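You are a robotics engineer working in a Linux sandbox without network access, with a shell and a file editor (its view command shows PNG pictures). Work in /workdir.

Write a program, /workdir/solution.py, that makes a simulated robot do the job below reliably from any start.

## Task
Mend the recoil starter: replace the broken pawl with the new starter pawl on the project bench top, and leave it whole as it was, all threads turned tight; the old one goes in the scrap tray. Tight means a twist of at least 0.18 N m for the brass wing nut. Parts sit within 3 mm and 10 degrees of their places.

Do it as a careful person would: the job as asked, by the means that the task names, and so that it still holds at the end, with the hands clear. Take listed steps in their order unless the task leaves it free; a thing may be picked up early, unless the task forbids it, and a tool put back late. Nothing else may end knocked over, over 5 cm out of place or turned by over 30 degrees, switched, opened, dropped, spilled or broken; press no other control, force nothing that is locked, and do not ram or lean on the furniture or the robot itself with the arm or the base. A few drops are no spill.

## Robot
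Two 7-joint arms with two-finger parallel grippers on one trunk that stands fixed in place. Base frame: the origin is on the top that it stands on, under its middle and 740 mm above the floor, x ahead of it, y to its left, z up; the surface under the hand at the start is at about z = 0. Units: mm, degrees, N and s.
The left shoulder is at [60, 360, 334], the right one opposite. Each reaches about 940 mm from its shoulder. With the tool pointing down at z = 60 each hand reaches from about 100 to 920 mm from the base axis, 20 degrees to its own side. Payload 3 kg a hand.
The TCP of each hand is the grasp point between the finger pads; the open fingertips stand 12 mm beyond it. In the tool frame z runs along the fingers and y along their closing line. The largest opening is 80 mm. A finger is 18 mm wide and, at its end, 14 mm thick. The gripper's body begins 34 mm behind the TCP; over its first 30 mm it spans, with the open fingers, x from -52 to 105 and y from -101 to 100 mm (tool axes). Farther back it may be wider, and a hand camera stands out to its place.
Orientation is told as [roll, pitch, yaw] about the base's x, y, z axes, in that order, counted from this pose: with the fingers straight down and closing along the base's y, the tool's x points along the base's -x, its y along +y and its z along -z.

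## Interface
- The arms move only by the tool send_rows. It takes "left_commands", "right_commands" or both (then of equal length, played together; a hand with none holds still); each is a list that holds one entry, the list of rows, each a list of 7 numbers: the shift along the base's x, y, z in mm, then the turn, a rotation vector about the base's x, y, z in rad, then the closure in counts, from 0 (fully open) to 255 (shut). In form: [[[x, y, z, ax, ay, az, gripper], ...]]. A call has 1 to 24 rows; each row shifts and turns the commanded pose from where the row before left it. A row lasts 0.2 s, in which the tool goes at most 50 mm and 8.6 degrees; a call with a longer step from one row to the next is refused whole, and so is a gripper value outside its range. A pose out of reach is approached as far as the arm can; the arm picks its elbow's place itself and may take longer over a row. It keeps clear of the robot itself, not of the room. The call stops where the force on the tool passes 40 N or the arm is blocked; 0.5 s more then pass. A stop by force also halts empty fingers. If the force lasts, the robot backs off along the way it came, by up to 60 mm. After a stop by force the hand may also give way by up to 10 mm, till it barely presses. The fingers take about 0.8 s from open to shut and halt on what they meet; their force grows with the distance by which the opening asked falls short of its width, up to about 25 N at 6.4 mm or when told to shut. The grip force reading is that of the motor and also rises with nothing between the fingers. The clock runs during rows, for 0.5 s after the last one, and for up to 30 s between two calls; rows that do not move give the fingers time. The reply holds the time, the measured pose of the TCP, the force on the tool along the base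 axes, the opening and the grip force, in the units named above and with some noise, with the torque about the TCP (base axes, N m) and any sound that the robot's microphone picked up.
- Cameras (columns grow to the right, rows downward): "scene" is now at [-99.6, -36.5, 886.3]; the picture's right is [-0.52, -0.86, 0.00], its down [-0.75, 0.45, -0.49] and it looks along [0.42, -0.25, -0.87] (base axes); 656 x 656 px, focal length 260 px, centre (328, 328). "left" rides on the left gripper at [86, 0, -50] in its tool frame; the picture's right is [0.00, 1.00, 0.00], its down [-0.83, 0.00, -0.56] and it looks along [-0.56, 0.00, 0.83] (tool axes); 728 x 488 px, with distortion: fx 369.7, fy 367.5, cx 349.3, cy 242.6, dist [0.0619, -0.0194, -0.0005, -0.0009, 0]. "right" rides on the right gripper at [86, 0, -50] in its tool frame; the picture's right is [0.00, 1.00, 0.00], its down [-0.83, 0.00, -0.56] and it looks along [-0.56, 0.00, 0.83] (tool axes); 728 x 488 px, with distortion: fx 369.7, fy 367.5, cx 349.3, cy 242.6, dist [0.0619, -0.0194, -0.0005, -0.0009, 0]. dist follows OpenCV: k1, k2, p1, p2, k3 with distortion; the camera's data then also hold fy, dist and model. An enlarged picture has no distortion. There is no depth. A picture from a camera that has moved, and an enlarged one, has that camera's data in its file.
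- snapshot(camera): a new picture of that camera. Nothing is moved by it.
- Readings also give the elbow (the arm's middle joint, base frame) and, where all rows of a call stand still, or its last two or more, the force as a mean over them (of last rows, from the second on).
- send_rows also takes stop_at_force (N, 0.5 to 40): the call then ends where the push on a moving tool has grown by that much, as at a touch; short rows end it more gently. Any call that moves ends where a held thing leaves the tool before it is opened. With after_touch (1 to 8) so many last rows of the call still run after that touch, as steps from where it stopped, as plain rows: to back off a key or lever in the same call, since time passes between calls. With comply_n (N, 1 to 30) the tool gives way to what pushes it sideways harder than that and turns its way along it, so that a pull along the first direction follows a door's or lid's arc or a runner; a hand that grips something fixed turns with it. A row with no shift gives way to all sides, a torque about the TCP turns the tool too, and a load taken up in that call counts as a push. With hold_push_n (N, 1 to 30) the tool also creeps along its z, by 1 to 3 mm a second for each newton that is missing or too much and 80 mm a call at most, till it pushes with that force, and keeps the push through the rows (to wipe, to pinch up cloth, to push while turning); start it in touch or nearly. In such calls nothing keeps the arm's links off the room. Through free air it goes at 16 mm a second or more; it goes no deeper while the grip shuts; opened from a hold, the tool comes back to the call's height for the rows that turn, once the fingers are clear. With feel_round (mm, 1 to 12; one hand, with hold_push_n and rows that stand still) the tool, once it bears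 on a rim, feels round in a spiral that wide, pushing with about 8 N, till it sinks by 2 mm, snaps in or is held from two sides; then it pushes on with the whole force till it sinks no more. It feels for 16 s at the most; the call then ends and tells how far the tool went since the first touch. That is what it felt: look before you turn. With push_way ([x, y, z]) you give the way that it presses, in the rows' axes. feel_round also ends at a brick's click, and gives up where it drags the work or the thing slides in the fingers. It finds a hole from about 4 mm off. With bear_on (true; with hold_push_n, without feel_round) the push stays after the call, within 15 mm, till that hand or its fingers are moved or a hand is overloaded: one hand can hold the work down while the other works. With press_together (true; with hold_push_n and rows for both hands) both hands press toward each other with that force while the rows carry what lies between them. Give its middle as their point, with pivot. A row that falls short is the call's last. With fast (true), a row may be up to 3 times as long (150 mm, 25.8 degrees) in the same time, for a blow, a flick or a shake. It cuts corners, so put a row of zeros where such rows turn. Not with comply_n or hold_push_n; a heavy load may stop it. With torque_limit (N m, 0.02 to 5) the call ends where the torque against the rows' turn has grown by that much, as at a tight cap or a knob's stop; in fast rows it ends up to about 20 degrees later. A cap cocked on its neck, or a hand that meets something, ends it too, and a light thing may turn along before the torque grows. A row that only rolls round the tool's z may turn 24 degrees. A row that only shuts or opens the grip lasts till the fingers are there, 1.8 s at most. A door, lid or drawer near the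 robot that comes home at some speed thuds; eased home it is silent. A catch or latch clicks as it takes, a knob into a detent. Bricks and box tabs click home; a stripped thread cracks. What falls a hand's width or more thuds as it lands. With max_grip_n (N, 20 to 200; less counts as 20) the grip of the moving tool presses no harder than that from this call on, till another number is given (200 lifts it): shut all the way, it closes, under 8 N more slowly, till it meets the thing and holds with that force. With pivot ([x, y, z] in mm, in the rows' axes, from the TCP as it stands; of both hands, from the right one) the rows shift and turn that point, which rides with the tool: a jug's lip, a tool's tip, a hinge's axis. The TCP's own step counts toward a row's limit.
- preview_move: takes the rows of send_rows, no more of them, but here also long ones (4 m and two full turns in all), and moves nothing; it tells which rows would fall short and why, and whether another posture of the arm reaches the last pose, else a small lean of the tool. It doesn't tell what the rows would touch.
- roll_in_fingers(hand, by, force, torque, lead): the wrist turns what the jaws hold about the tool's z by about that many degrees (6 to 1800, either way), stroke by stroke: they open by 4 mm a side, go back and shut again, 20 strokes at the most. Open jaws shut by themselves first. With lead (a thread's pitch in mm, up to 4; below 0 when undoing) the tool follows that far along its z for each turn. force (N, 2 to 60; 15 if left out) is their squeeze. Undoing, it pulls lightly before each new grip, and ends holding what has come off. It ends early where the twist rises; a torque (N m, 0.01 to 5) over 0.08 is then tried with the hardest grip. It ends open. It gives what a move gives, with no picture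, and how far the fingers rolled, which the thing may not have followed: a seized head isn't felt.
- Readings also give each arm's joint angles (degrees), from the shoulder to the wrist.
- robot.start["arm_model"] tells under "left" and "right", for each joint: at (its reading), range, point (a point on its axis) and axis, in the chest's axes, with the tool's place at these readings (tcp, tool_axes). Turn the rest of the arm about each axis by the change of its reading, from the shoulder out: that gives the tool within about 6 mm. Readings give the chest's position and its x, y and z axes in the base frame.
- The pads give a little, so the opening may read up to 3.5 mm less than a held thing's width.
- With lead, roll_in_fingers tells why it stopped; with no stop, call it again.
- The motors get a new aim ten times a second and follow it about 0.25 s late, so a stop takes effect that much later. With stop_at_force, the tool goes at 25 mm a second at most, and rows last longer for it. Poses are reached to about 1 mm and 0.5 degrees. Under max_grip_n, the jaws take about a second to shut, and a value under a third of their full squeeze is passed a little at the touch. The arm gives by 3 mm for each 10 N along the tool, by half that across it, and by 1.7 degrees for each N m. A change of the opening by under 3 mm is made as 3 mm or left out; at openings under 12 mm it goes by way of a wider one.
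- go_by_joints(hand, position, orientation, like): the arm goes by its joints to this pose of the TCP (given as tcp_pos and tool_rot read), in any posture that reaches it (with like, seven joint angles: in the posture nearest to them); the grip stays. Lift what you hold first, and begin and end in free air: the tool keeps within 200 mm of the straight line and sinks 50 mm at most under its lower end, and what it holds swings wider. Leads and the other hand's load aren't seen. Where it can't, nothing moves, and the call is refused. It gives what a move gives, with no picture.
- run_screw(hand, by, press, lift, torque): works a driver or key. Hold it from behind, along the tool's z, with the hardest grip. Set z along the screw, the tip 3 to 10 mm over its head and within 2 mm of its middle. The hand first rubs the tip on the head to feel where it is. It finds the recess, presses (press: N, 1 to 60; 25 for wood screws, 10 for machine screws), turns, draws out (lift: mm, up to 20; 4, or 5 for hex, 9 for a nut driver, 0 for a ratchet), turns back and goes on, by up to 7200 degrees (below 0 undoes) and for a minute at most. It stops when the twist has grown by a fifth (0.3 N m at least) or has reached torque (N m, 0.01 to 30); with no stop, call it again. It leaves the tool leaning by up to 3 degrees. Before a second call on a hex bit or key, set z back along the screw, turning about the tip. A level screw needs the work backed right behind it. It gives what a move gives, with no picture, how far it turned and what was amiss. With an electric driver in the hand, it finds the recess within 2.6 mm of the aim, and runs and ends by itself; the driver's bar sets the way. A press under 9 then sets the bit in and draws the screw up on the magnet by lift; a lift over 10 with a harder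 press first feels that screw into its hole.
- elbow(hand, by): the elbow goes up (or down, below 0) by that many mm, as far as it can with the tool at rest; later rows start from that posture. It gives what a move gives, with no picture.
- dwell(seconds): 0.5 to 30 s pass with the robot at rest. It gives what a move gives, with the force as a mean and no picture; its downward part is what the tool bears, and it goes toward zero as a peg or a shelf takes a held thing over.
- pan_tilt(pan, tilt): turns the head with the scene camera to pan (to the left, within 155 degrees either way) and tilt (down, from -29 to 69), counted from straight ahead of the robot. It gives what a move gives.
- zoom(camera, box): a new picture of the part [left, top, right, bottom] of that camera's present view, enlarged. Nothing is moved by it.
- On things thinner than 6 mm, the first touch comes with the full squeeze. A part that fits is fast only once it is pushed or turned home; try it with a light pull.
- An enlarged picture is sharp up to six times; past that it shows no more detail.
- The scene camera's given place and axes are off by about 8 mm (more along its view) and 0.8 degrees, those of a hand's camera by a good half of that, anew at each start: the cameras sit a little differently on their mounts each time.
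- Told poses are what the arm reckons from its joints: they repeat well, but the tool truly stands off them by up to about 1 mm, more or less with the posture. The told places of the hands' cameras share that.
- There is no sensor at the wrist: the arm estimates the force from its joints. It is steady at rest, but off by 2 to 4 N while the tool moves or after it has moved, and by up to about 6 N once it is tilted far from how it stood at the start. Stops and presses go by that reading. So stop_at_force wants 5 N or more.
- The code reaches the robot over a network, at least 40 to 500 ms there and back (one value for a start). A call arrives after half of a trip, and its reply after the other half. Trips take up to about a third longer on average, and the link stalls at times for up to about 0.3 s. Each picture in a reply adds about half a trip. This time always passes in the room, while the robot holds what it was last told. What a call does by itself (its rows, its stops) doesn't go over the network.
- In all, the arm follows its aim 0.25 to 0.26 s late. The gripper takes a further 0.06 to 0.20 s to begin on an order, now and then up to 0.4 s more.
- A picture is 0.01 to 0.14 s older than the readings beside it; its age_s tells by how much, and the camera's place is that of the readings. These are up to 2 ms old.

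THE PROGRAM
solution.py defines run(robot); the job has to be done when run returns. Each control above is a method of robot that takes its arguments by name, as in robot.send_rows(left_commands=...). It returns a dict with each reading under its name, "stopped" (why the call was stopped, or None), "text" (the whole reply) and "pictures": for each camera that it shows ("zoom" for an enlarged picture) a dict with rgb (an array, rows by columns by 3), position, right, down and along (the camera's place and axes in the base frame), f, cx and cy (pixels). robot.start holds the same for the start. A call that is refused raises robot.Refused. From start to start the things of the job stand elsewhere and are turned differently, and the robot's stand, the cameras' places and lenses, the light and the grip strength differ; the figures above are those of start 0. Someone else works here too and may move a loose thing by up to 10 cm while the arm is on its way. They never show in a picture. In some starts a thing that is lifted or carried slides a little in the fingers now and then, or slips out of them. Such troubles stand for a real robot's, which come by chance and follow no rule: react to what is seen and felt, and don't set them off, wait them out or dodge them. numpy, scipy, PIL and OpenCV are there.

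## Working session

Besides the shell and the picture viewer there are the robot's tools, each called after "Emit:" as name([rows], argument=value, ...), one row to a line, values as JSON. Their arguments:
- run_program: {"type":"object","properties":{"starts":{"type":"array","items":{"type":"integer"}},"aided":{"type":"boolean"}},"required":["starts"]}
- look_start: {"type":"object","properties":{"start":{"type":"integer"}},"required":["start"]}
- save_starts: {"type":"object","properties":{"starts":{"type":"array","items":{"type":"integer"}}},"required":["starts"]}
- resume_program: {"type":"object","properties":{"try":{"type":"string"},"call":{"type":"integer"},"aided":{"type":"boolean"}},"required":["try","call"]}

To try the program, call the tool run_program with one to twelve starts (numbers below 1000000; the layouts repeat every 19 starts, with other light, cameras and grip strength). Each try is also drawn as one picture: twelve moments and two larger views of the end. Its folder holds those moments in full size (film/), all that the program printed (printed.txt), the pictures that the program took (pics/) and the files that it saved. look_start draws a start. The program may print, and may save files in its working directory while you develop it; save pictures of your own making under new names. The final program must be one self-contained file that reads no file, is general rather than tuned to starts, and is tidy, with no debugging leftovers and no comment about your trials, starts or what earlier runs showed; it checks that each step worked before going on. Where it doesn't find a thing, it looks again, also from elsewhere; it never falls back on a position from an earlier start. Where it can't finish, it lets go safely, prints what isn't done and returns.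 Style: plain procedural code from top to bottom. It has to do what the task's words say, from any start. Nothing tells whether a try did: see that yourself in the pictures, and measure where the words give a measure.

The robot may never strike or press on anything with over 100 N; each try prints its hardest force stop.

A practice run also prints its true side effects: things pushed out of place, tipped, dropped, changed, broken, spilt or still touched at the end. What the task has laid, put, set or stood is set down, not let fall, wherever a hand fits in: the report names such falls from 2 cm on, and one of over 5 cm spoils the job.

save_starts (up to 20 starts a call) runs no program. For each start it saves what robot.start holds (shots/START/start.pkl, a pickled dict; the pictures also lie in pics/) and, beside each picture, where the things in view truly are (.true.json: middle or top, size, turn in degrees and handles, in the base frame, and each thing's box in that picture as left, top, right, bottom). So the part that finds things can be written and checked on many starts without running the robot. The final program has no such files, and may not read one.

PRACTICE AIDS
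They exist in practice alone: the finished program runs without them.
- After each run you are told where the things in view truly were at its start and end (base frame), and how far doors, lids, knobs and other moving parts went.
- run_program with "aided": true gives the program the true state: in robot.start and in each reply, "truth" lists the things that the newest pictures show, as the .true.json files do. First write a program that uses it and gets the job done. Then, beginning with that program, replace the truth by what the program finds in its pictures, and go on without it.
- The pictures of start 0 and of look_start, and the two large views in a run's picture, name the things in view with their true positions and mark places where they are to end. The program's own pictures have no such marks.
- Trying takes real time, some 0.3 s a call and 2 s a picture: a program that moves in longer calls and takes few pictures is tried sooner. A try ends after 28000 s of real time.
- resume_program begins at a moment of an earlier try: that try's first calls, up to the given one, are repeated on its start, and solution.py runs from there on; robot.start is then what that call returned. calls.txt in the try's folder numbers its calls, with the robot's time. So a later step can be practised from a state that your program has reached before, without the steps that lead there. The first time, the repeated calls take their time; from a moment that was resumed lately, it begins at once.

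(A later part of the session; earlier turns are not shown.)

```bash
cd /workdir && cat src/50_find.py
```

```text
# ---------------------------------------------------------------- finding things

SURE, CERTAIN = 0.55, 0.7
LOOKOUTS = {"left": [(320, -130, 250, -70), (300, -220, 250, -10), (240, -60, 220, -60), (330, -100, 220, -150),
                     (250, 20, 220, -190)],
            "right": [(420, -400, 220, -20), (380, -300, 220, -30), (450, -520, 220, 20), (290, -230, 220, 80)]}


def starter_shape(job, without=None):
    """The starter with the parts that are on it now."""
    shape = HOUSING + SPINDLE + [piece for seat in SEATS for piece in placed(PIN_AND_RIBS, seat)]
    for name, pose in job["on"].items():
        if name != without:
            shape = shape + placed(PARTS[name]["shape"], pose)
    return shape


def behind(view, shape, pose):
    """The view with a shape at a pose counted among what hides other things."""
    return dict(view, screens=view["screens"] + placed(shape, np.linalg.inv(view["frame"]) @ pose))


def look_past_load(job, hand):
    view = look(job, hand)
    if job["held"][hand]:
        name, held = job["held"][hand]
        view = behind(view, PARTS[name]["shape"], view["hand"] @ held)
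    return view


def look_closely(job, hand, name, pose, margin):
    view = look(job, hand, middle_of(name, pose), PARTS[name]["size"] + margin)
    return behind(view, starter_shape(job), job["starter"])


def views_from_above(job, hand):
    """Go from lookout to lookout; yields each view, and the place on the bench in its middle."""
    for lookout in LOOKOUTS[hand]:
        here = hand_pose(job, hand)
        move(job, hand, raised(here, max(0, 200 - here[2, 3])))
        travel(job, hand, pose_at(*lookout))
        view = look_past_load(job, hand)
        yield view, pose_at(*carry_points(view["hand"], [100, 0, 0])[:2], 0)


def survey_starter(job):
    for view, ahead in views_from_above(job, "left"):
        _, pose = locate(view, RIM, ahead, 240, 0, (8, 8, 4))
        _, pose = locate_in_depth(view, RIM, pose, 12, 0)
        score, pose = locate(view, HOUSING, pose, 4, 180, (8, 8, 4, 5))
        if score > SURE:
            job["starter"] = pose_at(*pose[:2, 3], 0, yaw_of(pose))
            return
    raise Unfinished("the starter can't be found")


def calibrate_on_starter(job):
    """Look at the starter from several sides, to learn its place and that of the left camera on its hand."""
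    for _ in range(3):
        survey_starter(job)
        x, y = job["starter"][:2, 3]
        travel(job, "left", pose_at(x, y, 190, -60))
        set_elbow(job, "left")
        views = [look(job, "left")]
        for dx, dy, z, yaw in (-10, 45, 135, -5), (35, -20, 135, -60), (-15, 30, 135, -120), (0, 0, 130, -185):
            travel(job, "left", pose_at(x + dx, y + dy, z, yaw))
            views.append(look(job, "left"))
        shape = HOUSING + placed(PLATE[:1], job["on"]["guide plate"])
        score, mount, pose = calibrate(views, shape, job["starter"])
        if score > CERTAIN:
            job["mount"]["left"], job["starter"] = mount, pose
            return
    raise Unfinished("the starter can't be made out")


def see_starter(job):
    """Note where the starter stands now, from where the left hand is. Returns the view, or None
    if it had to be sought from elsewhere."""
    view = look_past_load(job, "left")
    _, pose = locate(view, RIM, job["starter"], 14, 0)
    score, pose = locate(view, HOUSING, pose, 2, 8)
    if score < CERTAIN:
        survey_starter(job)
        return None
    _, job["starter"] = refine([view], starter_shape(job, "wing nut"), pose, (2, 2, 0.5, 2), (1, 0.6, 0.6))
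    return view


def survey_tray(job):
    for view, ahead in views_from_above(job, "right"):
        _, pose = locate(view, TRAY, ahead, 180, 90, (8, 8, 4, 5))
        score, pose = locate_in_depth(view, TRAY, pose, 12, 3)
        if score > SURE:
            job["tray"] = pose_at(*pose[:2, 3], 0, yaw_of(pose))
            return
    raise Unfinished("the scrap tray can't be found")


def calibrate_on_tray(job):
    """Look at the tray from several sides, to learn its place and that of the right camera on its hand."""
    for _ in range(3):
        survey_tray(job)
        x, y = job["tray"][:2, 3]
        views = []
        for dx, dy, z, yaw in (0, 0, 170, 0), (-20, -20, 130, 70), (10, 20, 130, -70):
            travel(job, "right", pose_at(x + dx, y + dy, z, yaw))
            views.append(look(job, "right"))
        score, mount, pose = calibrate(views, TRAY, job["tray"])
        if score > SURE:
            job["mount"]["right"], job["tray"] = mount, pose
            return
    raise Unfinished("the scrap tray can't be made out")


def lying(name, pose, rest, level):
    """A part's pose when it rests in a given way on a level, with its middle over that of another pose."""
    rested = pose_at(0, 0, 0, yaw_of(pose), rest)
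    points = points_of(name, rested)
    return shifted(rested, [*(middle_of(name, pose) - points.mean(0))[:2], level - points[:, 2].min()])


def turns_of(name, rest):
    return PARTS[name]["period"] / 2 if rest in (UPRIGHT, (180, 0, 0)) else 180


def levels(job):
    """What a loose part may come to lie on: its height, and from and to what distance from the stud it is found."""
    top = [(NUT_Z, 0, 35), (THREAD_Z, 0, 8)] if "guide plate" in job["on"] else [(PLATE_Z, 0, 30)]
    return [(0, 70, np.inf), (12, 70, np.inf), (20, 70, 170), (REEL_Z, 0, 80)] + top


def other_things(job, name):
    """The shape, in the base frame, of all that has been found so far, but for one part."""
    things = [(starter_shape(job, name) + LABEL, job["starter"]), (PARTS_BOARD, job["board"]),
              (TRAY_EDGES + TRAY_WALLS, job["tray"])]
    things += [(PARTS[other]["shape"], pose) for other, pose in job["at"].items() if other != name]
    return [piece for shape, pose in things if pose is not None for piece in placed(shape, pose)]


def without_others(job, view, name):
    """The view with the edges of the other things struck out, so that none of them passes for a part."""
    back = np.linalg.inv(view["frame"])
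    points, pixels, _, _ = outline_in(view, other_things(job, name), back)
    struck = np.zeros(view["rgb"].shape[:2], np.uint8)
    for pixel, depth in zip(pixels.astype(int).tolist(), carry_points(back, points)[:, 2]):
        cv2.circle(struck, pixel, int(1.2 * view["lens"][0] / depth + 1), 1, -1)
    return dict(view, struck=struck)


def match_part(job, view, name, near):
    """A part's best matches along the line of sight to a pose: as it may lie on anything, or else leaning any way."""
    shape, middle, matches = PARTS[name]["shape"], pose_at(*middle_of(name, near)), [(0.0, near)]
    for rests, supports in (PARTS[name]["rests"], levels(job)), (ANY_WAY, [(4, 70, np.inf), (REEL_Z, 0, 80)]):
        trials = []
        for (level, inner, outer), rest in product(supports, rests):
            pose = lying(name, near, rest, level)
            pose = shifted(pose, (along_sight(view, middle, middle_of(name, pose)[2]) - middle)[:2, 3])
            if inner - 14 < np.hypot(*(middle_of(name, pose) - job["starter"][:3, 3])[:2]) < outer + 14:
                trials += candidates(view, shape, pose, 14, turns_of(name, rest))[:1]
        trials = [pose for _, pose in ranked(trials)]
        leaning = [climb([view], shape, pose) for pose in trials[:5]]
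        matches += [refine([view], shape, pose) for pose in trials[:10]]
        matches += [(score - 0.06, pose) for score, pose in leaning]
        if ranked(matches)[0][0] > CERTAIN:
            break
    return ranked(matches)


def see_part(job, hand, name, least=SURE):
    """Look closely for a part where and as it is thought to lie, and note its pose; True if it is there."""
    part, near = PARTS[name], job["at"][name]
    score, pose = locate(look_closely(job, hand, name, near, 12), part["shape"], near, 12, min(30, part["period"] / 2))
    if score > least:
        job["at"][name] = pose
    return score > least


def hints_in(job, view, name, near, guess):
    """Yields places in a wide view where a part may lie: upright ones, a guess, then those of a fallen part."""
    shape, view = PARTS[name]["shape"], without_others(job, view, name)
    areas = [(near, 6, 170), (shifted(near, (job["starter"] - near)[:2, 3]), 55, 70)]
    for rests in PARTS[name]["rests"][:1], PARTS[name]["rests"][1:]:
        hints = [hint for rest in rests for middle, level, radius in areas
                 for hint in candidates(view, shape, lying(name, middle, rest, level), radius, turns_of(name, rest))]
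        hints = ranked(refine([view], shape, pose, *LOOSELY) for _, pose in ranked(hints)[:12 + 3 * len(rests)])
        yield from (pose for score, pose in hints[:3 * len(rests)] if score > 0.3)
        yield guess


def close_looks(job, hand, name, hints):
    """Enlarge one hinted place after another; yields sightings: a close view with the part's matches in it."""
    seen, eye = [], {"frame": hand_pose(job, hand) @ job["mount"][hand]}
    for hint in hints:
        place = along_sight(eye, pose_at(*middle_of(name, hint)), 0)[:2, 3]
        if len(seen) < 11 and all(np.hypot(*(place - other)) > 10 for other in seen):
            seen.append(place)
            view = look_closely(job, hand, name, hint, 22)
            yield view, match_part(job, without_others(job, view, name), name, hint)


def meeting_point(name, sightings):
    """Where the lines of sight to the best matches of two sightings cross, or None if they don't."""
    eyes = np.array([view["frame"][:3, 3] for view, _ in sightings])
    rays = [middle_of(name, matches[0][1]) for _, matches in sightings] - eyes
    rays /= np.linalg.norm(rays, axis=1, keepdims=True)
    ends = eyes + rays * np.linalg.lstsq(np.c_[rays[0], -rays[1]], eyes[1] - eyes[0], rcond=None)[0][:, None]
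    if rays[0] @ rays[1] < 0.975 and np.linalg.norm(ends[0] - ends[1]) < 16 and -20 < ends[:, 2].mean() < 120:
        return ends.mean(0)
    return None


def match_both(job, name, sightings):
    """A part's best match in two sightings from different sides; one that reaches into another thing doesn't count."""
    shape, things, found = PARTS[name]["shape"], other_things(job, name) + BENCH, []
    views = [view for view, _ in sightings]
    for (view, matches), other in zip(sightings, views[::-1]):
        for _, pose in matches[:6]:
            slid = [along_sight(view, pose, pose[2, 3] + rise) for rise in np.arange(-30, 31, 1.5)]
            found.append(climb(views, shape, max(slid, key=lambda trial: agreement(other, shape, trial))))
    return best_of([match for match in found if within(things, points_of(name, match[1]), 3).mean() < 0.1], None)


def views_round(job, hand, near):
    """Yields views from above with the place in their middle: from several sides of a pose, then farther afield."""
    for turn in 35, -85, 80:
        goal = pose_at(*near[:2, 3], 190, MIDDLE_YAW[hand] + turn) @ pose_at(-20, 0, 0)
        if in_reach(job, hand, goal):
            travel(job, hand, goal, 80)
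            yield look(job, hand), near
    yield from views_from_above(job, hand)


def seek(job, hand, name):
    """Look for a loose part till views from two sides agree on it, and note its pose.
    One view won't do: the leaflet has drawings of the parts."""
    guess, earlier, best = job["at"][name], [], (0.0, None)
    for view, near in views_round(job, hand, guess):
        earlier.sort(key=lambda sighting: -sighting[1][0][0])
        leads, fresh = [matches[0][1] for _, matches in earlier[:3] if matches[0][0] > 0.45], []
        for sighting in close_looks(job, hand, name, chain(leads, hints_in(job, view, name, near, guess))):
            fresh.append(sighting)
            pairs = [(other, sighting) for other in earlier if max(other[1][0][0], sighting[1][0][0]) > 0.45
                     and meeting_point(name, (other, sighting)) is not None]
            best = best_of([best, *(match_both(job, name, pair) for pair in pairs[:1])], None)
            if (best if earlier else sighting[1][0])[0] > CERTAIN:
                break
        if best[0] > 0.62:
            break
        earlier += fresh
    if best[0] < SURE:
        raise Unfinished(f"the {name} can't be found")
    job["at"][name] = best[1]


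def survey_board(job):
    """Find the new pawl, and the parts board round it."""
    job["at"]["new pawl"] = pose_at(230, -100, 12)
    seek(job, "left", "new pawl")
    near = pose_at(*job["at"]["new pawl"][:2, 3], 0, yaw_of(job["at"]["new pawl"]))
    score, pose = locate(look(job, "left"), PARTS_BOARD, near, 70, 180)
    job["board"] = pose_at(*pose[:2, 3], 0, yaw_of(pose)) if score > SURE else near


def match_held(view, name, pose):
    """The agreement and the pose of a part that may have slid or swung in the fingers from a pose."""
    shape, trials = PARTS[name]["shape"], [pose]
    for swing in 0, -12, 12:
        swung = view["hand"] @ pose_at(0, 0, -7, 0, (0, swing, 0)) @ pose_at(0, 0, 7) @ np.linalg.inv(view["hand"])
        trials += [trial for _, trial in candidates(view, shape, swung @ pose, 8, min(30, PARTS[name]["period"]))[:1]]
    return best_of([refine([view], shape, trial, *LOOSELY) for trial in trials], pose)


def see_held(job, hand):
    """Note how the part lies in the fingers; False if it can't be made out there."""
    name, held = job["held"][hand]
    if not holding(job, hand):
        return False
    pose = hand_pose(job, hand) @ held
    score, pose = match_held(look_closely(job, hand, name, pose, 6), name, pose)
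    if score > SURE:
        job["held"][hand] = name, np.linalg.inv(hand_pose(job, hand)) @ pose
    return score > SURE
```

```bash
cd /workdir && cat src/60_handle.py
```

```text
# ---------------------------------------------------------------- taking and placing parts
# A grasp is the hand's pose, the opening on the way there, and the width at which the jaws meet the part.

EASY_YAW = {"left": -85.0, "right": 25.0}
WRIST_RANGE, STROKE = (-205.0, 15.0), (-200.0, -20.0)
FORWARD_LEAN, BACKWARD_LEAN = 62.0, 24.0


def grid(*axes):
    return np.array(np.meshgrid(*axes)).reshape(3, -1).T


FINGER = np.vstack([grid(np.linspace(-10, 10, 7), np.linspace(-1, 15, 6), [-13, -7, 0]),
                    grid(np.linspace(-12, 12, 7), np.linspace(0, 32, 9), [10, 22])])
GRIPPER = np.vstack([grid(np.linspace(-34, 34, 11), np.linspace(-102, 102, 31), 33),
                     grid(np.linspace(-106, 54, 24), np.linspace(-45, 45, 14), 33),
                     grid(54, np.linspace(-100, 100, 41), np.linspace(34, 110, 13)),
                     grid(55, np.linspace(-50, 50, 13), np.linspace(120, 240, 15))])


def within_wrist_range(yaw):
    return WRIST_RANGE[0] < nearest_angle(yaw, MIDDLE_YAW["left"]) < WRIST_RANGE[1]


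def proper_grasp(name, pose, easy):
    """The grasp on an upright part with which it can be put in its place, at the hand's yaw nearest to an easy one."""
    part = PARTS[name]
    goal = pose @ part["grasp"]
    yaw = nearest_angle(yaw_of(goal), easy, 180) if part["period"] else easy
    return pose_at(*goal[:3, 3], yaw), part["opening"], part["across"]


def grasp_across(name, pose, yaw, aside, depth):
    """A grasp on a part however it lies, some mm beside its middle and with the fingertips a depth below where
    they touch it. Also returns by how much the two touches miss being opposite each other.
    An overturned plate is taken leaning back, so that leaning forward can then stand it on its rim."""
    goal = pose_at(*middle_of(name, pose), yaw) @ pose_at(aside, 0, 0)
    points = carry_points(np.linalg.inv(goal), points_of(name, pose))
    points = points[abs(points[:, 0]) < 8]
    y = points[:, 1]
    one, other = points[y > y.max() - 1].mean(0), points[y < y.min() + 1].mean(0)
    goal = goal @ pose_at(0, (y.min() + y.max()) / 2, min(one[2], other[2]) + 12 - depth)
    if name == "guide plate" and tilt_of(pose) > 150:
        goal = goal @ pose_at(0, 0, -6, 0, (0, -BACKWARD_LEAN, 0)) @ pose_at(0, 0, 7)
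    return (goal, min(80, np.ptp(y) + 11), np.ptp(y)), np.hypot(*(one - other)[::2])


def tipping_yaw(pose, near):
    """The hand's yaw at which leaning it forward tips a fallen part toward upright."""
    if tilt_of(pose) > 165:
        return nearest_angle(yaw_of(pose), near, 180)
    return nearest_angle(np.degrees(np.arctan2(-pose[1, 2], -pose[0, 2])), near)


def clashes(things, goal, opening, margin=0.0):
    """How many points of the gripper and its open fingers, widened by a margin, would lie in the things."""
    finger = FINGER * (1 + margin / 10, 1 + margin / 15, 1) + (0, opening / 2, 0)
    return within(things, carry_points(goal, np.vstack([finger, finger * (1, -1, 1), GRIPPER]))).sum()


def choose_grasp(job, hand, name, failed):
    """The best grasp on a loose part that has room, is in reach and is unlike those that failed:
    the proper one for a part that is to be fitted, or that for tipping it upright, or else a narrow and firm one."""
    pose, things = job["at"][name], other_things(job, name) + BENCH

    def cost(grasp, drawback):
        goal, opening, across = grasp
        strain = max(0, abs(nearest_angle(yaw_of(goal) - MIDDLE_YAW[hand], 0)) - 100)
        repeats = sum(np.linalg.norm((goal - other)[:3, 3]) < 5 and (goal[:2, 0] @ other[:2, 0]) > 0.9
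                      for other in failed)
        hits, grazes = clashes(things, goal, opening), clashes(things, goal, opening, 3)
        return drawback + 100 * (hits > 0) + hits + min(grazes, 15) + strain + 40 * repeats + 100 * (across < 10)

    proper = []
    if tilt_of(pose) < 10 and name != "broken pawl":
        goal, opening, across = proper_grasp(name, pose, EASY_YAW[hand])
        proper = [(goal @ pose_at(0, 0, 0, turn), opening, across) for turn in (0, 180)]
        if cost(proper[0], 0) < 30 and in_reach(job, hand, goal):
            return proper[0]
    options = [(cost(grasp, -70), grasp) for grasp in proper]
    tipping = tipping_yaw(pose, EASY_YAW[hand])
    for yaw in tipping, *np.arange(-150, 151, 10) + MIDDLE_YAW[hand]:
        bonus = 50 * (yaw == tipping and name != "broken pawl" and tilt_of(pose) > 35 and within_wrist_range(yaw))
        trials = [(grasp_across(name, pose, yaw, aside, depth), abs(aside) - 2 * depth - bonus)
                  for aside in (0, -6, 6) for depth in (7, 5.5, 4, 2.5)]
        options.append(min(((cost(grasp, drawback + 2 * miss + grasp[2] / 2), grasp)
                            for (grasp, miss), drawback in trials), key=lambda option: option[0]))
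    for _, grasp in sorted(options, key=lambda option: option[0]):
        if in_reach(job, hand, grasp[0]):
            return grasp
    raise OutOfReach(f"the {name} is out of the {hand} hand's reach")


def close_on(job, hand, name, pose, grasp):
    """Come down round a part that lies at a pose and shut the jaws, softly at first; True if they have it."""
    goal, opening, across = grasp
    move(job, hand, raised(goal, max(24, (hand_pose(job, hand) - goal)[2, 3])), raised(goal, 24), width=opening)
    settle(job, hand, raised(goal, 24), 0.6)
    if lower(job, hand, goal[2, 3]) < 2.5:
        grip(job, hand, max(across - 2, 1))
        if abs(grip(job, hand, 0) - across) < 3.5 and holding(job, hand):
            job["held"][hand] = name, np.linalg.inv(hand_pose(job, hand)) @ pose
            return True
    grip(job, hand, opening)
    move(job, hand, raised(hand_pose(job, hand), 30))
    return False


def lift_off(job, hand):
    """Draw the held part gently up, clear of any pin or stud; True unless it is held back."""
    name, _ = job["held"][hand]
    top = hand_pose(job, hand)[2, 3] + PARTS[name]["lift"]
    for _ in range(2):
        count = int(top - hand_pose(job, hand)[2, 3]) + 1
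        if not send(job, hand, [[0, 0, 1, 0, 0, 0]] * count + [STILL], stop_at_force=6) or not holding(job, hand):
            job["on"].pop(name, None)
            job["at"].pop(name, None)
            return True
    return False


def open_jaws(job, hand):
    name, _ = job["held"][hand]
    job["held"][hand] = None
    grip(job, hand, min(80, max(PARTS[name]["opening"], job["now"][hand + "_width"] + 12)))
    here = hand_pose(job, hand)
    move(job, hand, raised(here, 10), raised(pose_at(*here[:3, 3], yaw_of(here)), 35))


def let_go(job, hand):
    """Open the jaws, rise clear and see where the part lies now, also if it had slipped out before."""
    name, held = job["held"][hand]
    job["at"][name], kept = hand_pose(job, hand) @ held, holding(job, hand)
    open_jaws(job, hand)
    if not (kept and tilt_of(job["at"][name]) < 10 and see_part(job, hand, name, 0.62)):
        seek(job, hand, name)


def pick_up(job, hand, name):
    """Take a loose part from wherever it lies."""
    failed = []
    for _ in range(12):
        goal, opening, _ = choose_grasp(job, hand, name, failed)
        travel(job, hand, raised(goal, 40), opening)
        if not see_part(job, hand, name):
            before = middle_of(name, job["at"][name])
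            seek(job, hand, name)
            if np.linalg.norm(middle_of(name, job["at"][name]) - before) > 4:
                continue
        grasp, over = choose_grasp(job, hand, name, failed), raised(hand_pose(job, hand), -40)
        if np.linalg.norm((grasp[0] - over)[:3, 3]) > 15 or grasp[0][:3, 0] @ over[:3, 0] < 0.8:
            travel(job, hand, raised(grasp[0], 40), grasp[1])
        failed.append(grasp[0])
        if not close_on(job, hand, name, job["at"][name], grasp):
            seek(job, hand, name)
        elif lift_off(job, hand) and holding(job, hand):
            return
        else:
            let_go(job, hand)
    raise Unfinished(f"the {name} can't be picked up")


def free_spots(job, name):
    """Clear places on the bench between the arms, those near the starter first."""
    spots = grid(range(180, 281, 10), range(-100, 71, 10), 0)
    spots = spots[np.hypot(*(spots[:, :2] - LEFT_BASE).T) > 365]

    def distance(pose):
        return np.hypot(*(spots[:, :2] - pose[:2, 3]).T)

    room = np.minimum(distance(job["starter"]) - 180, distance(job["board"]) - 110)
    for other, pose in job["at"].items():
        room = np.minimum(room, distance(pose) - PARTS[other]["size"] - PARTS[name]["size"] - 30)
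    return spots[np.argsort(0.01 * distance(job["starter"]) - np.minimum(room, 0))[:25]]


def hand_on(job, hand, place, yaw, lean=0.0):
    """The hand's pose over a place at which the lowest point of its load or of itself comes down on it."""
    name, held = job["held"][hand]
    goal = pose_at(*place, yaw, (0, lean, 0))
    points = np.vstack([points_of(name, held), [(-9, 0, -12), (9, 0, -12), (52, 0, 34)]])
    return raised(goal, place[2] - carry_points(goal, points)[:, 2].min())


def set_down(job, hand, goal):
    """Lower the held part till it bears and let go of it; True if it stayed in the fingers till then."""
    over = pose_at(*goal[:2, 3], goal[2, 3] + 12 + tilt_of(goal), yaw_of(goal))
    if holding(job, hand) and travel(job, hand, over) and tilt_of(goal) > 1:
        move(job, hand, raised(goal, 40), raised(goal, 15))
    if holding(job, hand):
        lower(job, hand, goal[2, 3] - 3)
    kept = holding(job, hand)
    let_go(job, hand)
    return kept


def set_aside(job, yaw=EASY_YAW["left"], lean=0.0):
    """Put what the left hand holds on a clear place of the bench, fetching it again if it slips out."""
    name, _ = job["held"]["left"]
    for _ in range(6):
        things = other_things(job, name)
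        goals = [hand_on(job, "left", spot, yaw, lean) for spot in free_spots(job, name)]
        if set_down(job, "left", min(goals, key=lambda goal: clashes(things, goal, PARTS[name]["opening"]))):
            return
        pick_up(job, "left", name)
        lean = 0.0
    raise Unfinished(f"the {name} keeps slipping out of the fingers")


def set_right(job):
    """Put a badly held part down so that it can be taken better: one that has fallen over is tipped
    toward upright, or turned so that it can be tipped next time."""
    _, held = job["held"]["left"]
    turn = tipping_yaw(held, 0)
    if tilt_of(held) < 35:
        set_aside(job)
    elif abs(turn) < 25:
        set_aside(job, lean=min(FORWARD_LEAN, tilt_of(held)))
    else:
        set_aside(job, np.clip(MIDDLE_YAW["left"] - turn, *STROKE))


def hover_over(job, goal_of):
    """Bring the left hand to a pose that depends on the starter's, and see that the starter is there.
    False if the hand lost what it held."""
    for _ in range(4):
        if not travel(job, "left", goal_of(job["starter"])):
            return False
        before = job["starter"]
        if see_starter(job) and np.linalg.norm((job["starter"] - before)[:3, 3]) < 8:
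            return True
    raise Unfinished("the starter can't be made out")


def take_off(job, name):
    """Lift a part off the starter and stand it on the bench."""
    def grasp(starter):
        return proper_grasp(name, starter @ job["on"][name], EASY_YAW["left"])

    for _ in range(4):
        grip(job, "left", PARTS[name]["opening"])
        hover_over(job, lambda starter: raised(grasp(starter)[0], 48))
        if close_on(job, "left", name, job["starter"] @ job["on"][name], grasp(job["starter"])):
            if lift_off(job, "left"):
                set_aside(job)
                return
            open_jaws(job, "left")
    raise Unfinished(f"the {name} won't come off")


def hand_for(job, pose):
    """The left hand's pose that brings the held part to a pose."""
    name, held = job["held"]["left"]
    if tilt_of(held) < 2.5:
        held = pose_at(*carry_points(held, [0, 0, 5]), yaw_of(held)) @ pose_at(0, 0, -5)
    if PARTS[name]["period"] < 360:
        yaw = yaw_of(pose @ np.linalg.inv(held))
        pose = pose @ pose_at(0, 0, 0, nearest_angle(yaw, np.mean(STROKE), 180) - yaw)
    return pose @ np.linalg.inv(held)


def held_properly(job):
    """See whether the part in the left hand lies near enough to its proper grasp to be put in its place."""
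    if not see_held(job, "left"):
        return False
    name, held = job["held"]["left"]
    off = held @ PARTS[name]["grasp"]
    return (tilt_of(off) < 8 and np.hypot(*off[:2, 3]) < 7 and -7 < off[2, 3] < 2.5
            and abs(job["now"]["left_width"] - PARTS[name]["across"]) < 4)


def lower_onto(job, home):
    """Carry the held part over its pin or stud and lower it there; True if it went all the way down."""
    name, _ = job["held"]["left"]
    lift = PARTS[name]["lift"] - (home[2, 3] - NUT_Z if name == "wing nut" else 0)

    def above(starter, by):
        return raised(hand_for(job, starter @ home), by)

    for _ in range(3):
        if not hover_over(job, lambda starter: above(starter, max(lift + 8, 90 - home[2, 3]))):
            return False
        if move(job, "left", above(job["starter"], lift + 4)) or not held_properly(job):
            return False
        settle(job, "left", above(job["starter"], lift))
        if lower(job, "left", above(job["starter"], -1.5)[2, 3]) < 3 or not holding(job, "left"):
            return True
        move(job, "left", raised(hand_pose(job, "left"), lift))
    return False


def put_on(job, name, home):
    """Fetch a loose part and fit it at a pose on the starter. Where it lies badly in the fingers,
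    it is set down and taken anew."""
    for _ in range(14):
        pick_up(job, "left", name)
        proper = held_properly(job)
        if proper and not within_wrist_range(yaw_of(hand_for(job, job["starter"] @ home))):
            set_aside(job, WRIST_RANGE[1])
        elif (proper and lower_onto(job, home)) or not holding(job, "left"):
            let_go(job, "left")
        else:
            set_right(job)
        off = np.linalg.inv(job["starter"] @ home) @ job["at"][name]
        turn = abs(yaw_of(off)) if PARTS[name]["period"] == 360 else 0
        if np.linalg.norm(off[:3, 3]) < 2.5 and max(tilt_of(off), turn) < 7:
            job["on"][name] = home @ pose_at(0, 0, 0, yaw_of(off))
            del job["at"][name]
            return
    raise Unfinished(f"the {name} won't go on")
```

```bash
cd /workdir && cat src/70_nut.py src/80_job.py
```

```text
# ---------------------------------------------------------------- turning the wing nut

TIGHT = 0.42


def see_nut(job):
    """Note the starter's place, and the height and turn of the nut on its stud."""
    for _ in range(3):
        view = see_starter(job)
        if view:
            view = behind(view, starter_shape(job, "wing nut"), job["starter"])
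            guess = job["starter"] @ job["on"]["wing nut"]
            trials = [pose_at(*guess[:3, 3], yaw_of(pose)) for _, pose in candidates(view, NUT, guess, 1, 90)]
            score, pose = max((refine([view], NUT, pose, (0.15, 0.15, 2, 10)) for pose in [guess] + trials),
                              key=lambda match: match[0])
            if score > 0.4:
                pose = np.linalg.inv(job["starter"]) @ pose
                job["on"]["wing nut"] = pose_at(0, 0, pose[2, 3], yaw_of(pose))
                return pose[2, 3]
        travel(job, "left", pose_at(*job["starter"][:2, 3], 125, hand_yaw(job, "left") / 2))
    raise Unfinished("the wing nut can't be seen on its stud")


def grip_nut(job, way):
    """Swing the open fingers round the nut to the start of a stroke and shut them on its hub.
    Returns the degrees that the stroke can go: anticlockwise for way 1, clockwise for -1.
    A tight hub turns in the pads till the wings bear on them, so no stroke is short."""
    first, last = STROKE[::way]
    for _ in range(4):
        nut = job["starter"] @ job["on"]["wing nut"]
        yaw = np.clip(nearest_angle(yaw_of(nut), first + 50 * way, 180), STROKE[0] - 12, STROKE[1] + 12)
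        goal = pose_at(*(nut @ PARTS["wing nut"]["grasp"])[:3, 3], yaw)
        if elbow_strayed(job) > 12:
            move(job, "left", pose_at(*goal[:2, 3], 135, hand_yaw(job, "left")))
            set_elbow(job, "left")
        if np.linalg.norm((hand_pose(job, "left") - goal)[:3, 3]) > 4:
            move(job, "left", raised(goal, 25))
            move(job, "left", goal, step=3, stop_at_force=8)
        else:
            move(job, "left", goal)
        if (np.linalg.norm((hand_pose(job, "left") - goal)[:3, 3]) < 2.5 and abs(hand_yaw(job, "left") - yaw) < 4
                and abs(grip(job, "left", 0) - PARTS["wing nut"]["across"]) < 2):
            job["held"]["left"] = "wing nut", np.linalg.inv(hand_pose(job, "left")) @ nut
            return way * max(50, way * (last - yaw))
        grip(job, "left", PARTS["wing nut"]["opening"])
        travel(job, "left", raised(goal, 35))
        see_nut(job)
    raise Unfinished("the wing nut can't be gripped")


def turn_nut(job, degrees, **options):
    """Turn the gripped nut, the hand following its thread."""
    count = int(abs(degrees) / 20) + 1
    row = np.array([0, 0, PITCH * degrees / 360, 0, 0, np.radians(degrees)]) / count
    return send(job, "left", [row] * count, **options)


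def release_nut(job):
    """Open the fingers and see where the nut has got to; returns its height."""
    nut = np.linalg.inv(job["starter"]) @ hand_pose(job, "left") @ job["held"]["left"][1]
    job["on"]["wing nut"] = pose_at(0, 0, np.clip(nut[2, 3], NUT_Z, THREAD_Z), yaw_of(nut))
    job["held"]["left"] = None
    send(job, "left", [STILL] * 3, PARTS["wing nut"]["opening"])
    return see_nut(job)


def slide_starter_clear(job):
    """A starter that stands so near the right arm's foot that the left hand has no room to turn over it
    is slid a little away, by its guide plate."""
    for _ in range(3):
        away = job["starter"][:2, 3] - RIGHT_BASE
        if np.linalg.norm(away) > 220:
            return
        grip(job, "left", 80)
        hover_over(job, lambda starter: pose_at(*starter[:2, 3], 135, -135))
        plate = job["starter"] @ job["on"]["guide plate"]
        if close_on(job, "left", "guide plate", plate, proper_grasp("guide plate", plate, -135)):
            before = hand_pose(job, "left")
            move(job, "left", shifted(before, away * (230 / np.linalg.norm(away) - 1)), step=2, stop_at_force=20)
            job["starter"] = shifted(job["starter"], (hand_pose(job, "left") - before)[:2, 3])
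            open_jaws(job, "left")
            hover_over(job, lambda starter: pose_at(*starter[:2, 3], 135, -135))


def approach_nut(job):
    slide_starter_clear(job)
    grip(job, "left", PARTS["wing nut"]["opening"])
    hover_over(job, lambda starter: pose_at(*starter[:2, 3], 135, np.clip(hand_yaw(job, "left"), *STROKE)))
    set_elbow(job, "left")
    return see_nut(job)


def unscrew_nut(job):
    height = approach_nut(job)
    for _ in range(24):
        stroke = grip_nut(job, 1)
        turn_nut(job, stroke)
        if height + PITCH * stroke / 360 > THREAD_Z - 0.3 and lift_off(job, "left"):
            set_aside(job)
            return
        height = release_nut(job)
    raise Unfinished("the wing nut won't come off")


def wind_till_tight(job, stroke):
    """Turn in small steps till the twist has risen well over the reading of a nut that turns freely."""
    twists = job["twists"]
    for _ in range(round(-stroke / 6)):
        turn_nut(job, -6)
        twists.append(job["now"]["left_torque"][2])
        if len(twists) > 1 and np.mean(twists[-2:]) - np.clip(np.percentile(twists, 30), -0.2, 0.2) > TIGHT:
            return True
    return False


def screw_nut_down(job):
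    height = approach_nut(job)
    for _ in range(24):
        stroke = grip_nut(job, -1)
        if height > NUT_Z + 1.4:
            turn_nut(job, stroke, torque_limit=0.8)
            height = release_nut(job)
            continue
        tight = wind_till_tight(job, stroke)
        twist = np.mean(job["twists"][-2:])
        height = release_nut(job)
        twist -= job["now"]["left_torque"][2]
        if tight and twist > 0.3 and height < NUT_Z + 0.8:
            print(f"The wing nut is tight, at about {twist:.2f} N m.")
            return
    raise Unfinished("the wing nut isn't tight")
# ---------------------------------------------------------------- the job

RIGHT_REST = pose_at(430, -620, 350)
RIGHT_ASIDE = [339, -765, 352], [0, 0, 14], [17, -25, -65, 125, -25, 70, -50]
RIGHT_READY = [430, -620, 350], [0, 0, 0], [-35, -15, 0, 135, 0, 60, -35]
LEFT_REST = [pose_at(250, 0, 300, -60), pose_at(230, 180, 500, -45)]


def make_room_for_left(job):
    travel(job, "right", RIGHT_REST)
    go_by_joints(job, "right", *RIGHT_ASIDE)


def make_room_for_right(job):
    travel(job, "left", LEFT_REST[0])
    move(job, "left", LEFT_REST[1])
    go_by_joints(job, "right", *RIGHT_READY)


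def find_the_things(job):
    calibrate_on_tray(job)
    make_room_for_left(job)
    move(job, "left", pose_at(350, -120, hand_pose(job, "left")[2, 3]))
    calibrate_on_starter(job)
    survey_board(job)


def open_the_starter(job):
    unscrew_nut(job)
    take_off(job, "guide plate")


def swap_the_pawl(job):
    """See which of the two pawls is the broken one, take it out and put the new one in its seat."""
    for turn in 90, 50, 130:
        hover_over(job, lambda starter: pose_at(*starter[:2, 3], 122, nearest_angle(yaw_of(starter) + turn, -95, 180)))
        view = behind(look(job, "left", carry_points(job["starter"], [0, 0, 55]), 36), SPINDLE, job["starter"])
        leads = [refine([view], STUMP, job["starter"] @ seat, (0.5, 0.5, 0.3, 2))[0]
                 - refine([view], PAWL, job["starter"] @ seat, (0.5, 0.5, 0.3, 2))[0] for seat in SEATS]
        if min(leads) < -0.05 and max(leads) > 0.05:
            break
    else:
        raise Unfinished("the broken pawl can't be told from the sound one")
    seat = SEATS[np.argmax(leads)]
    job["on"].update({"broken pawl": seat, "sound pawl": SEATS[np.argmin(leads)]})
    take_off(job, "broken pawl")
    put_on(job, "new pawl", seat)


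def close_the_starter(job):
    put_on(job, "guide plate", pose_at(0, 0, PLATE_Z))
    put_on(job, "wing nut", pose_at(0, 0, THREAD_Z, 38))
    screw_nut_down(job)


def hover_over_tray(job):
    """Bring the right hand over the tray and see that it is there; False if the hand lost what it held."""
    for _ in range(4):
        if not travel(job, "right", pose_at(*job["tray"][:2, 3], 85, 0) @ pose_at(-15, 0, 0)):
            return False
        score, pose = locate(look_past_load(job, "right"), TRAY, job["tray"], 20, 10)
        if score > SURE:
            job["tray"] = pose
            return True
        survey_tray(job)
    raise Unfinished("the scrap tray can't be made out")


def scrap_the_broken_pawl(job):
    """The left arm makes room, and the right one, which reaches the tray, lays the broken pawl in it."""
    name = "broken pawl"
    make_room_for_right(job)
    for _ in range(6):
        try:
            pick_up(job, "right", name)
        except OutOfReach:
            make_room_for_left(job)
            move(job, "left", LEFT_REST[0])
            pick_up(job, "left", name)
            set_aside(job)
            make_room_for_right(job)
            continue
        if hover_over_tray(job):
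            set_down(job, "right", hand_on(job, "right", (*job["tray"][:2, 3], 4), 0))
        else:
            let_go(job, "right")
        x, y, z = carry_points(np.linalg.inv(job["tray"]), middle_of(name, job["at"][name]))
        if abs(x) < 65 and abs(y) < 50 and z < 25:
            move(job, "right", raised(hand_pose(job, "right"), 100))
            return
    raise Unfinished("the broken pawl won't stay in the scrap tray")


def stand_back(job):
    """Lay down whatever is still in a hand, and raise the hands."""
    for hand in "left", "right":
        if holding(job, hand):
            lower(job, hand, 14)
        grip(job, hand, min(80, job["now"][hand + "_width"] + 14))
        here = hand_pose(job, hand)
        move(job, hand, raised(here, max(0, 200 - here[2, 3])))


def run(robot):
    job = {"robot": robot, "now": robot.start, "starter": np.eye(4), "tray": None, "board": None, "twists": [],
           "mount": {"left": MOUNT, "right": MOUNT}, "width": {"left": 80, "right": 80},
           "lens": {hand: make_view(robot.start["pictures"][hand], MOUNT) for hand in ("left", "right")},
           "held": {"left": None, "right": None}, "at": {},
           "on": {"guide plate": pose_at(0, 0, PLATE_Z), "wing nut": pose_at(0, 0, NUT_Z)}}
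    steps = [find_the_things, open_the_starter, swap_the_pawl, close_the_starter, scrap_the_broken_pawl]
    for number, step in enumerate(steps):
        try:
            step(job)
        except (Unfinished, robot.Refused) as reason:
            left_over = ", ".join(later.__name__.replace("_", " ") for later in steps[number:])
            print(f"Stopped, as {reason}. Not done: {left_over}.")
            stand_back(job)
            return
    print("Done: the new pawl is in, the starter is closed and the broken pawl lies in the scrap tray.")
```

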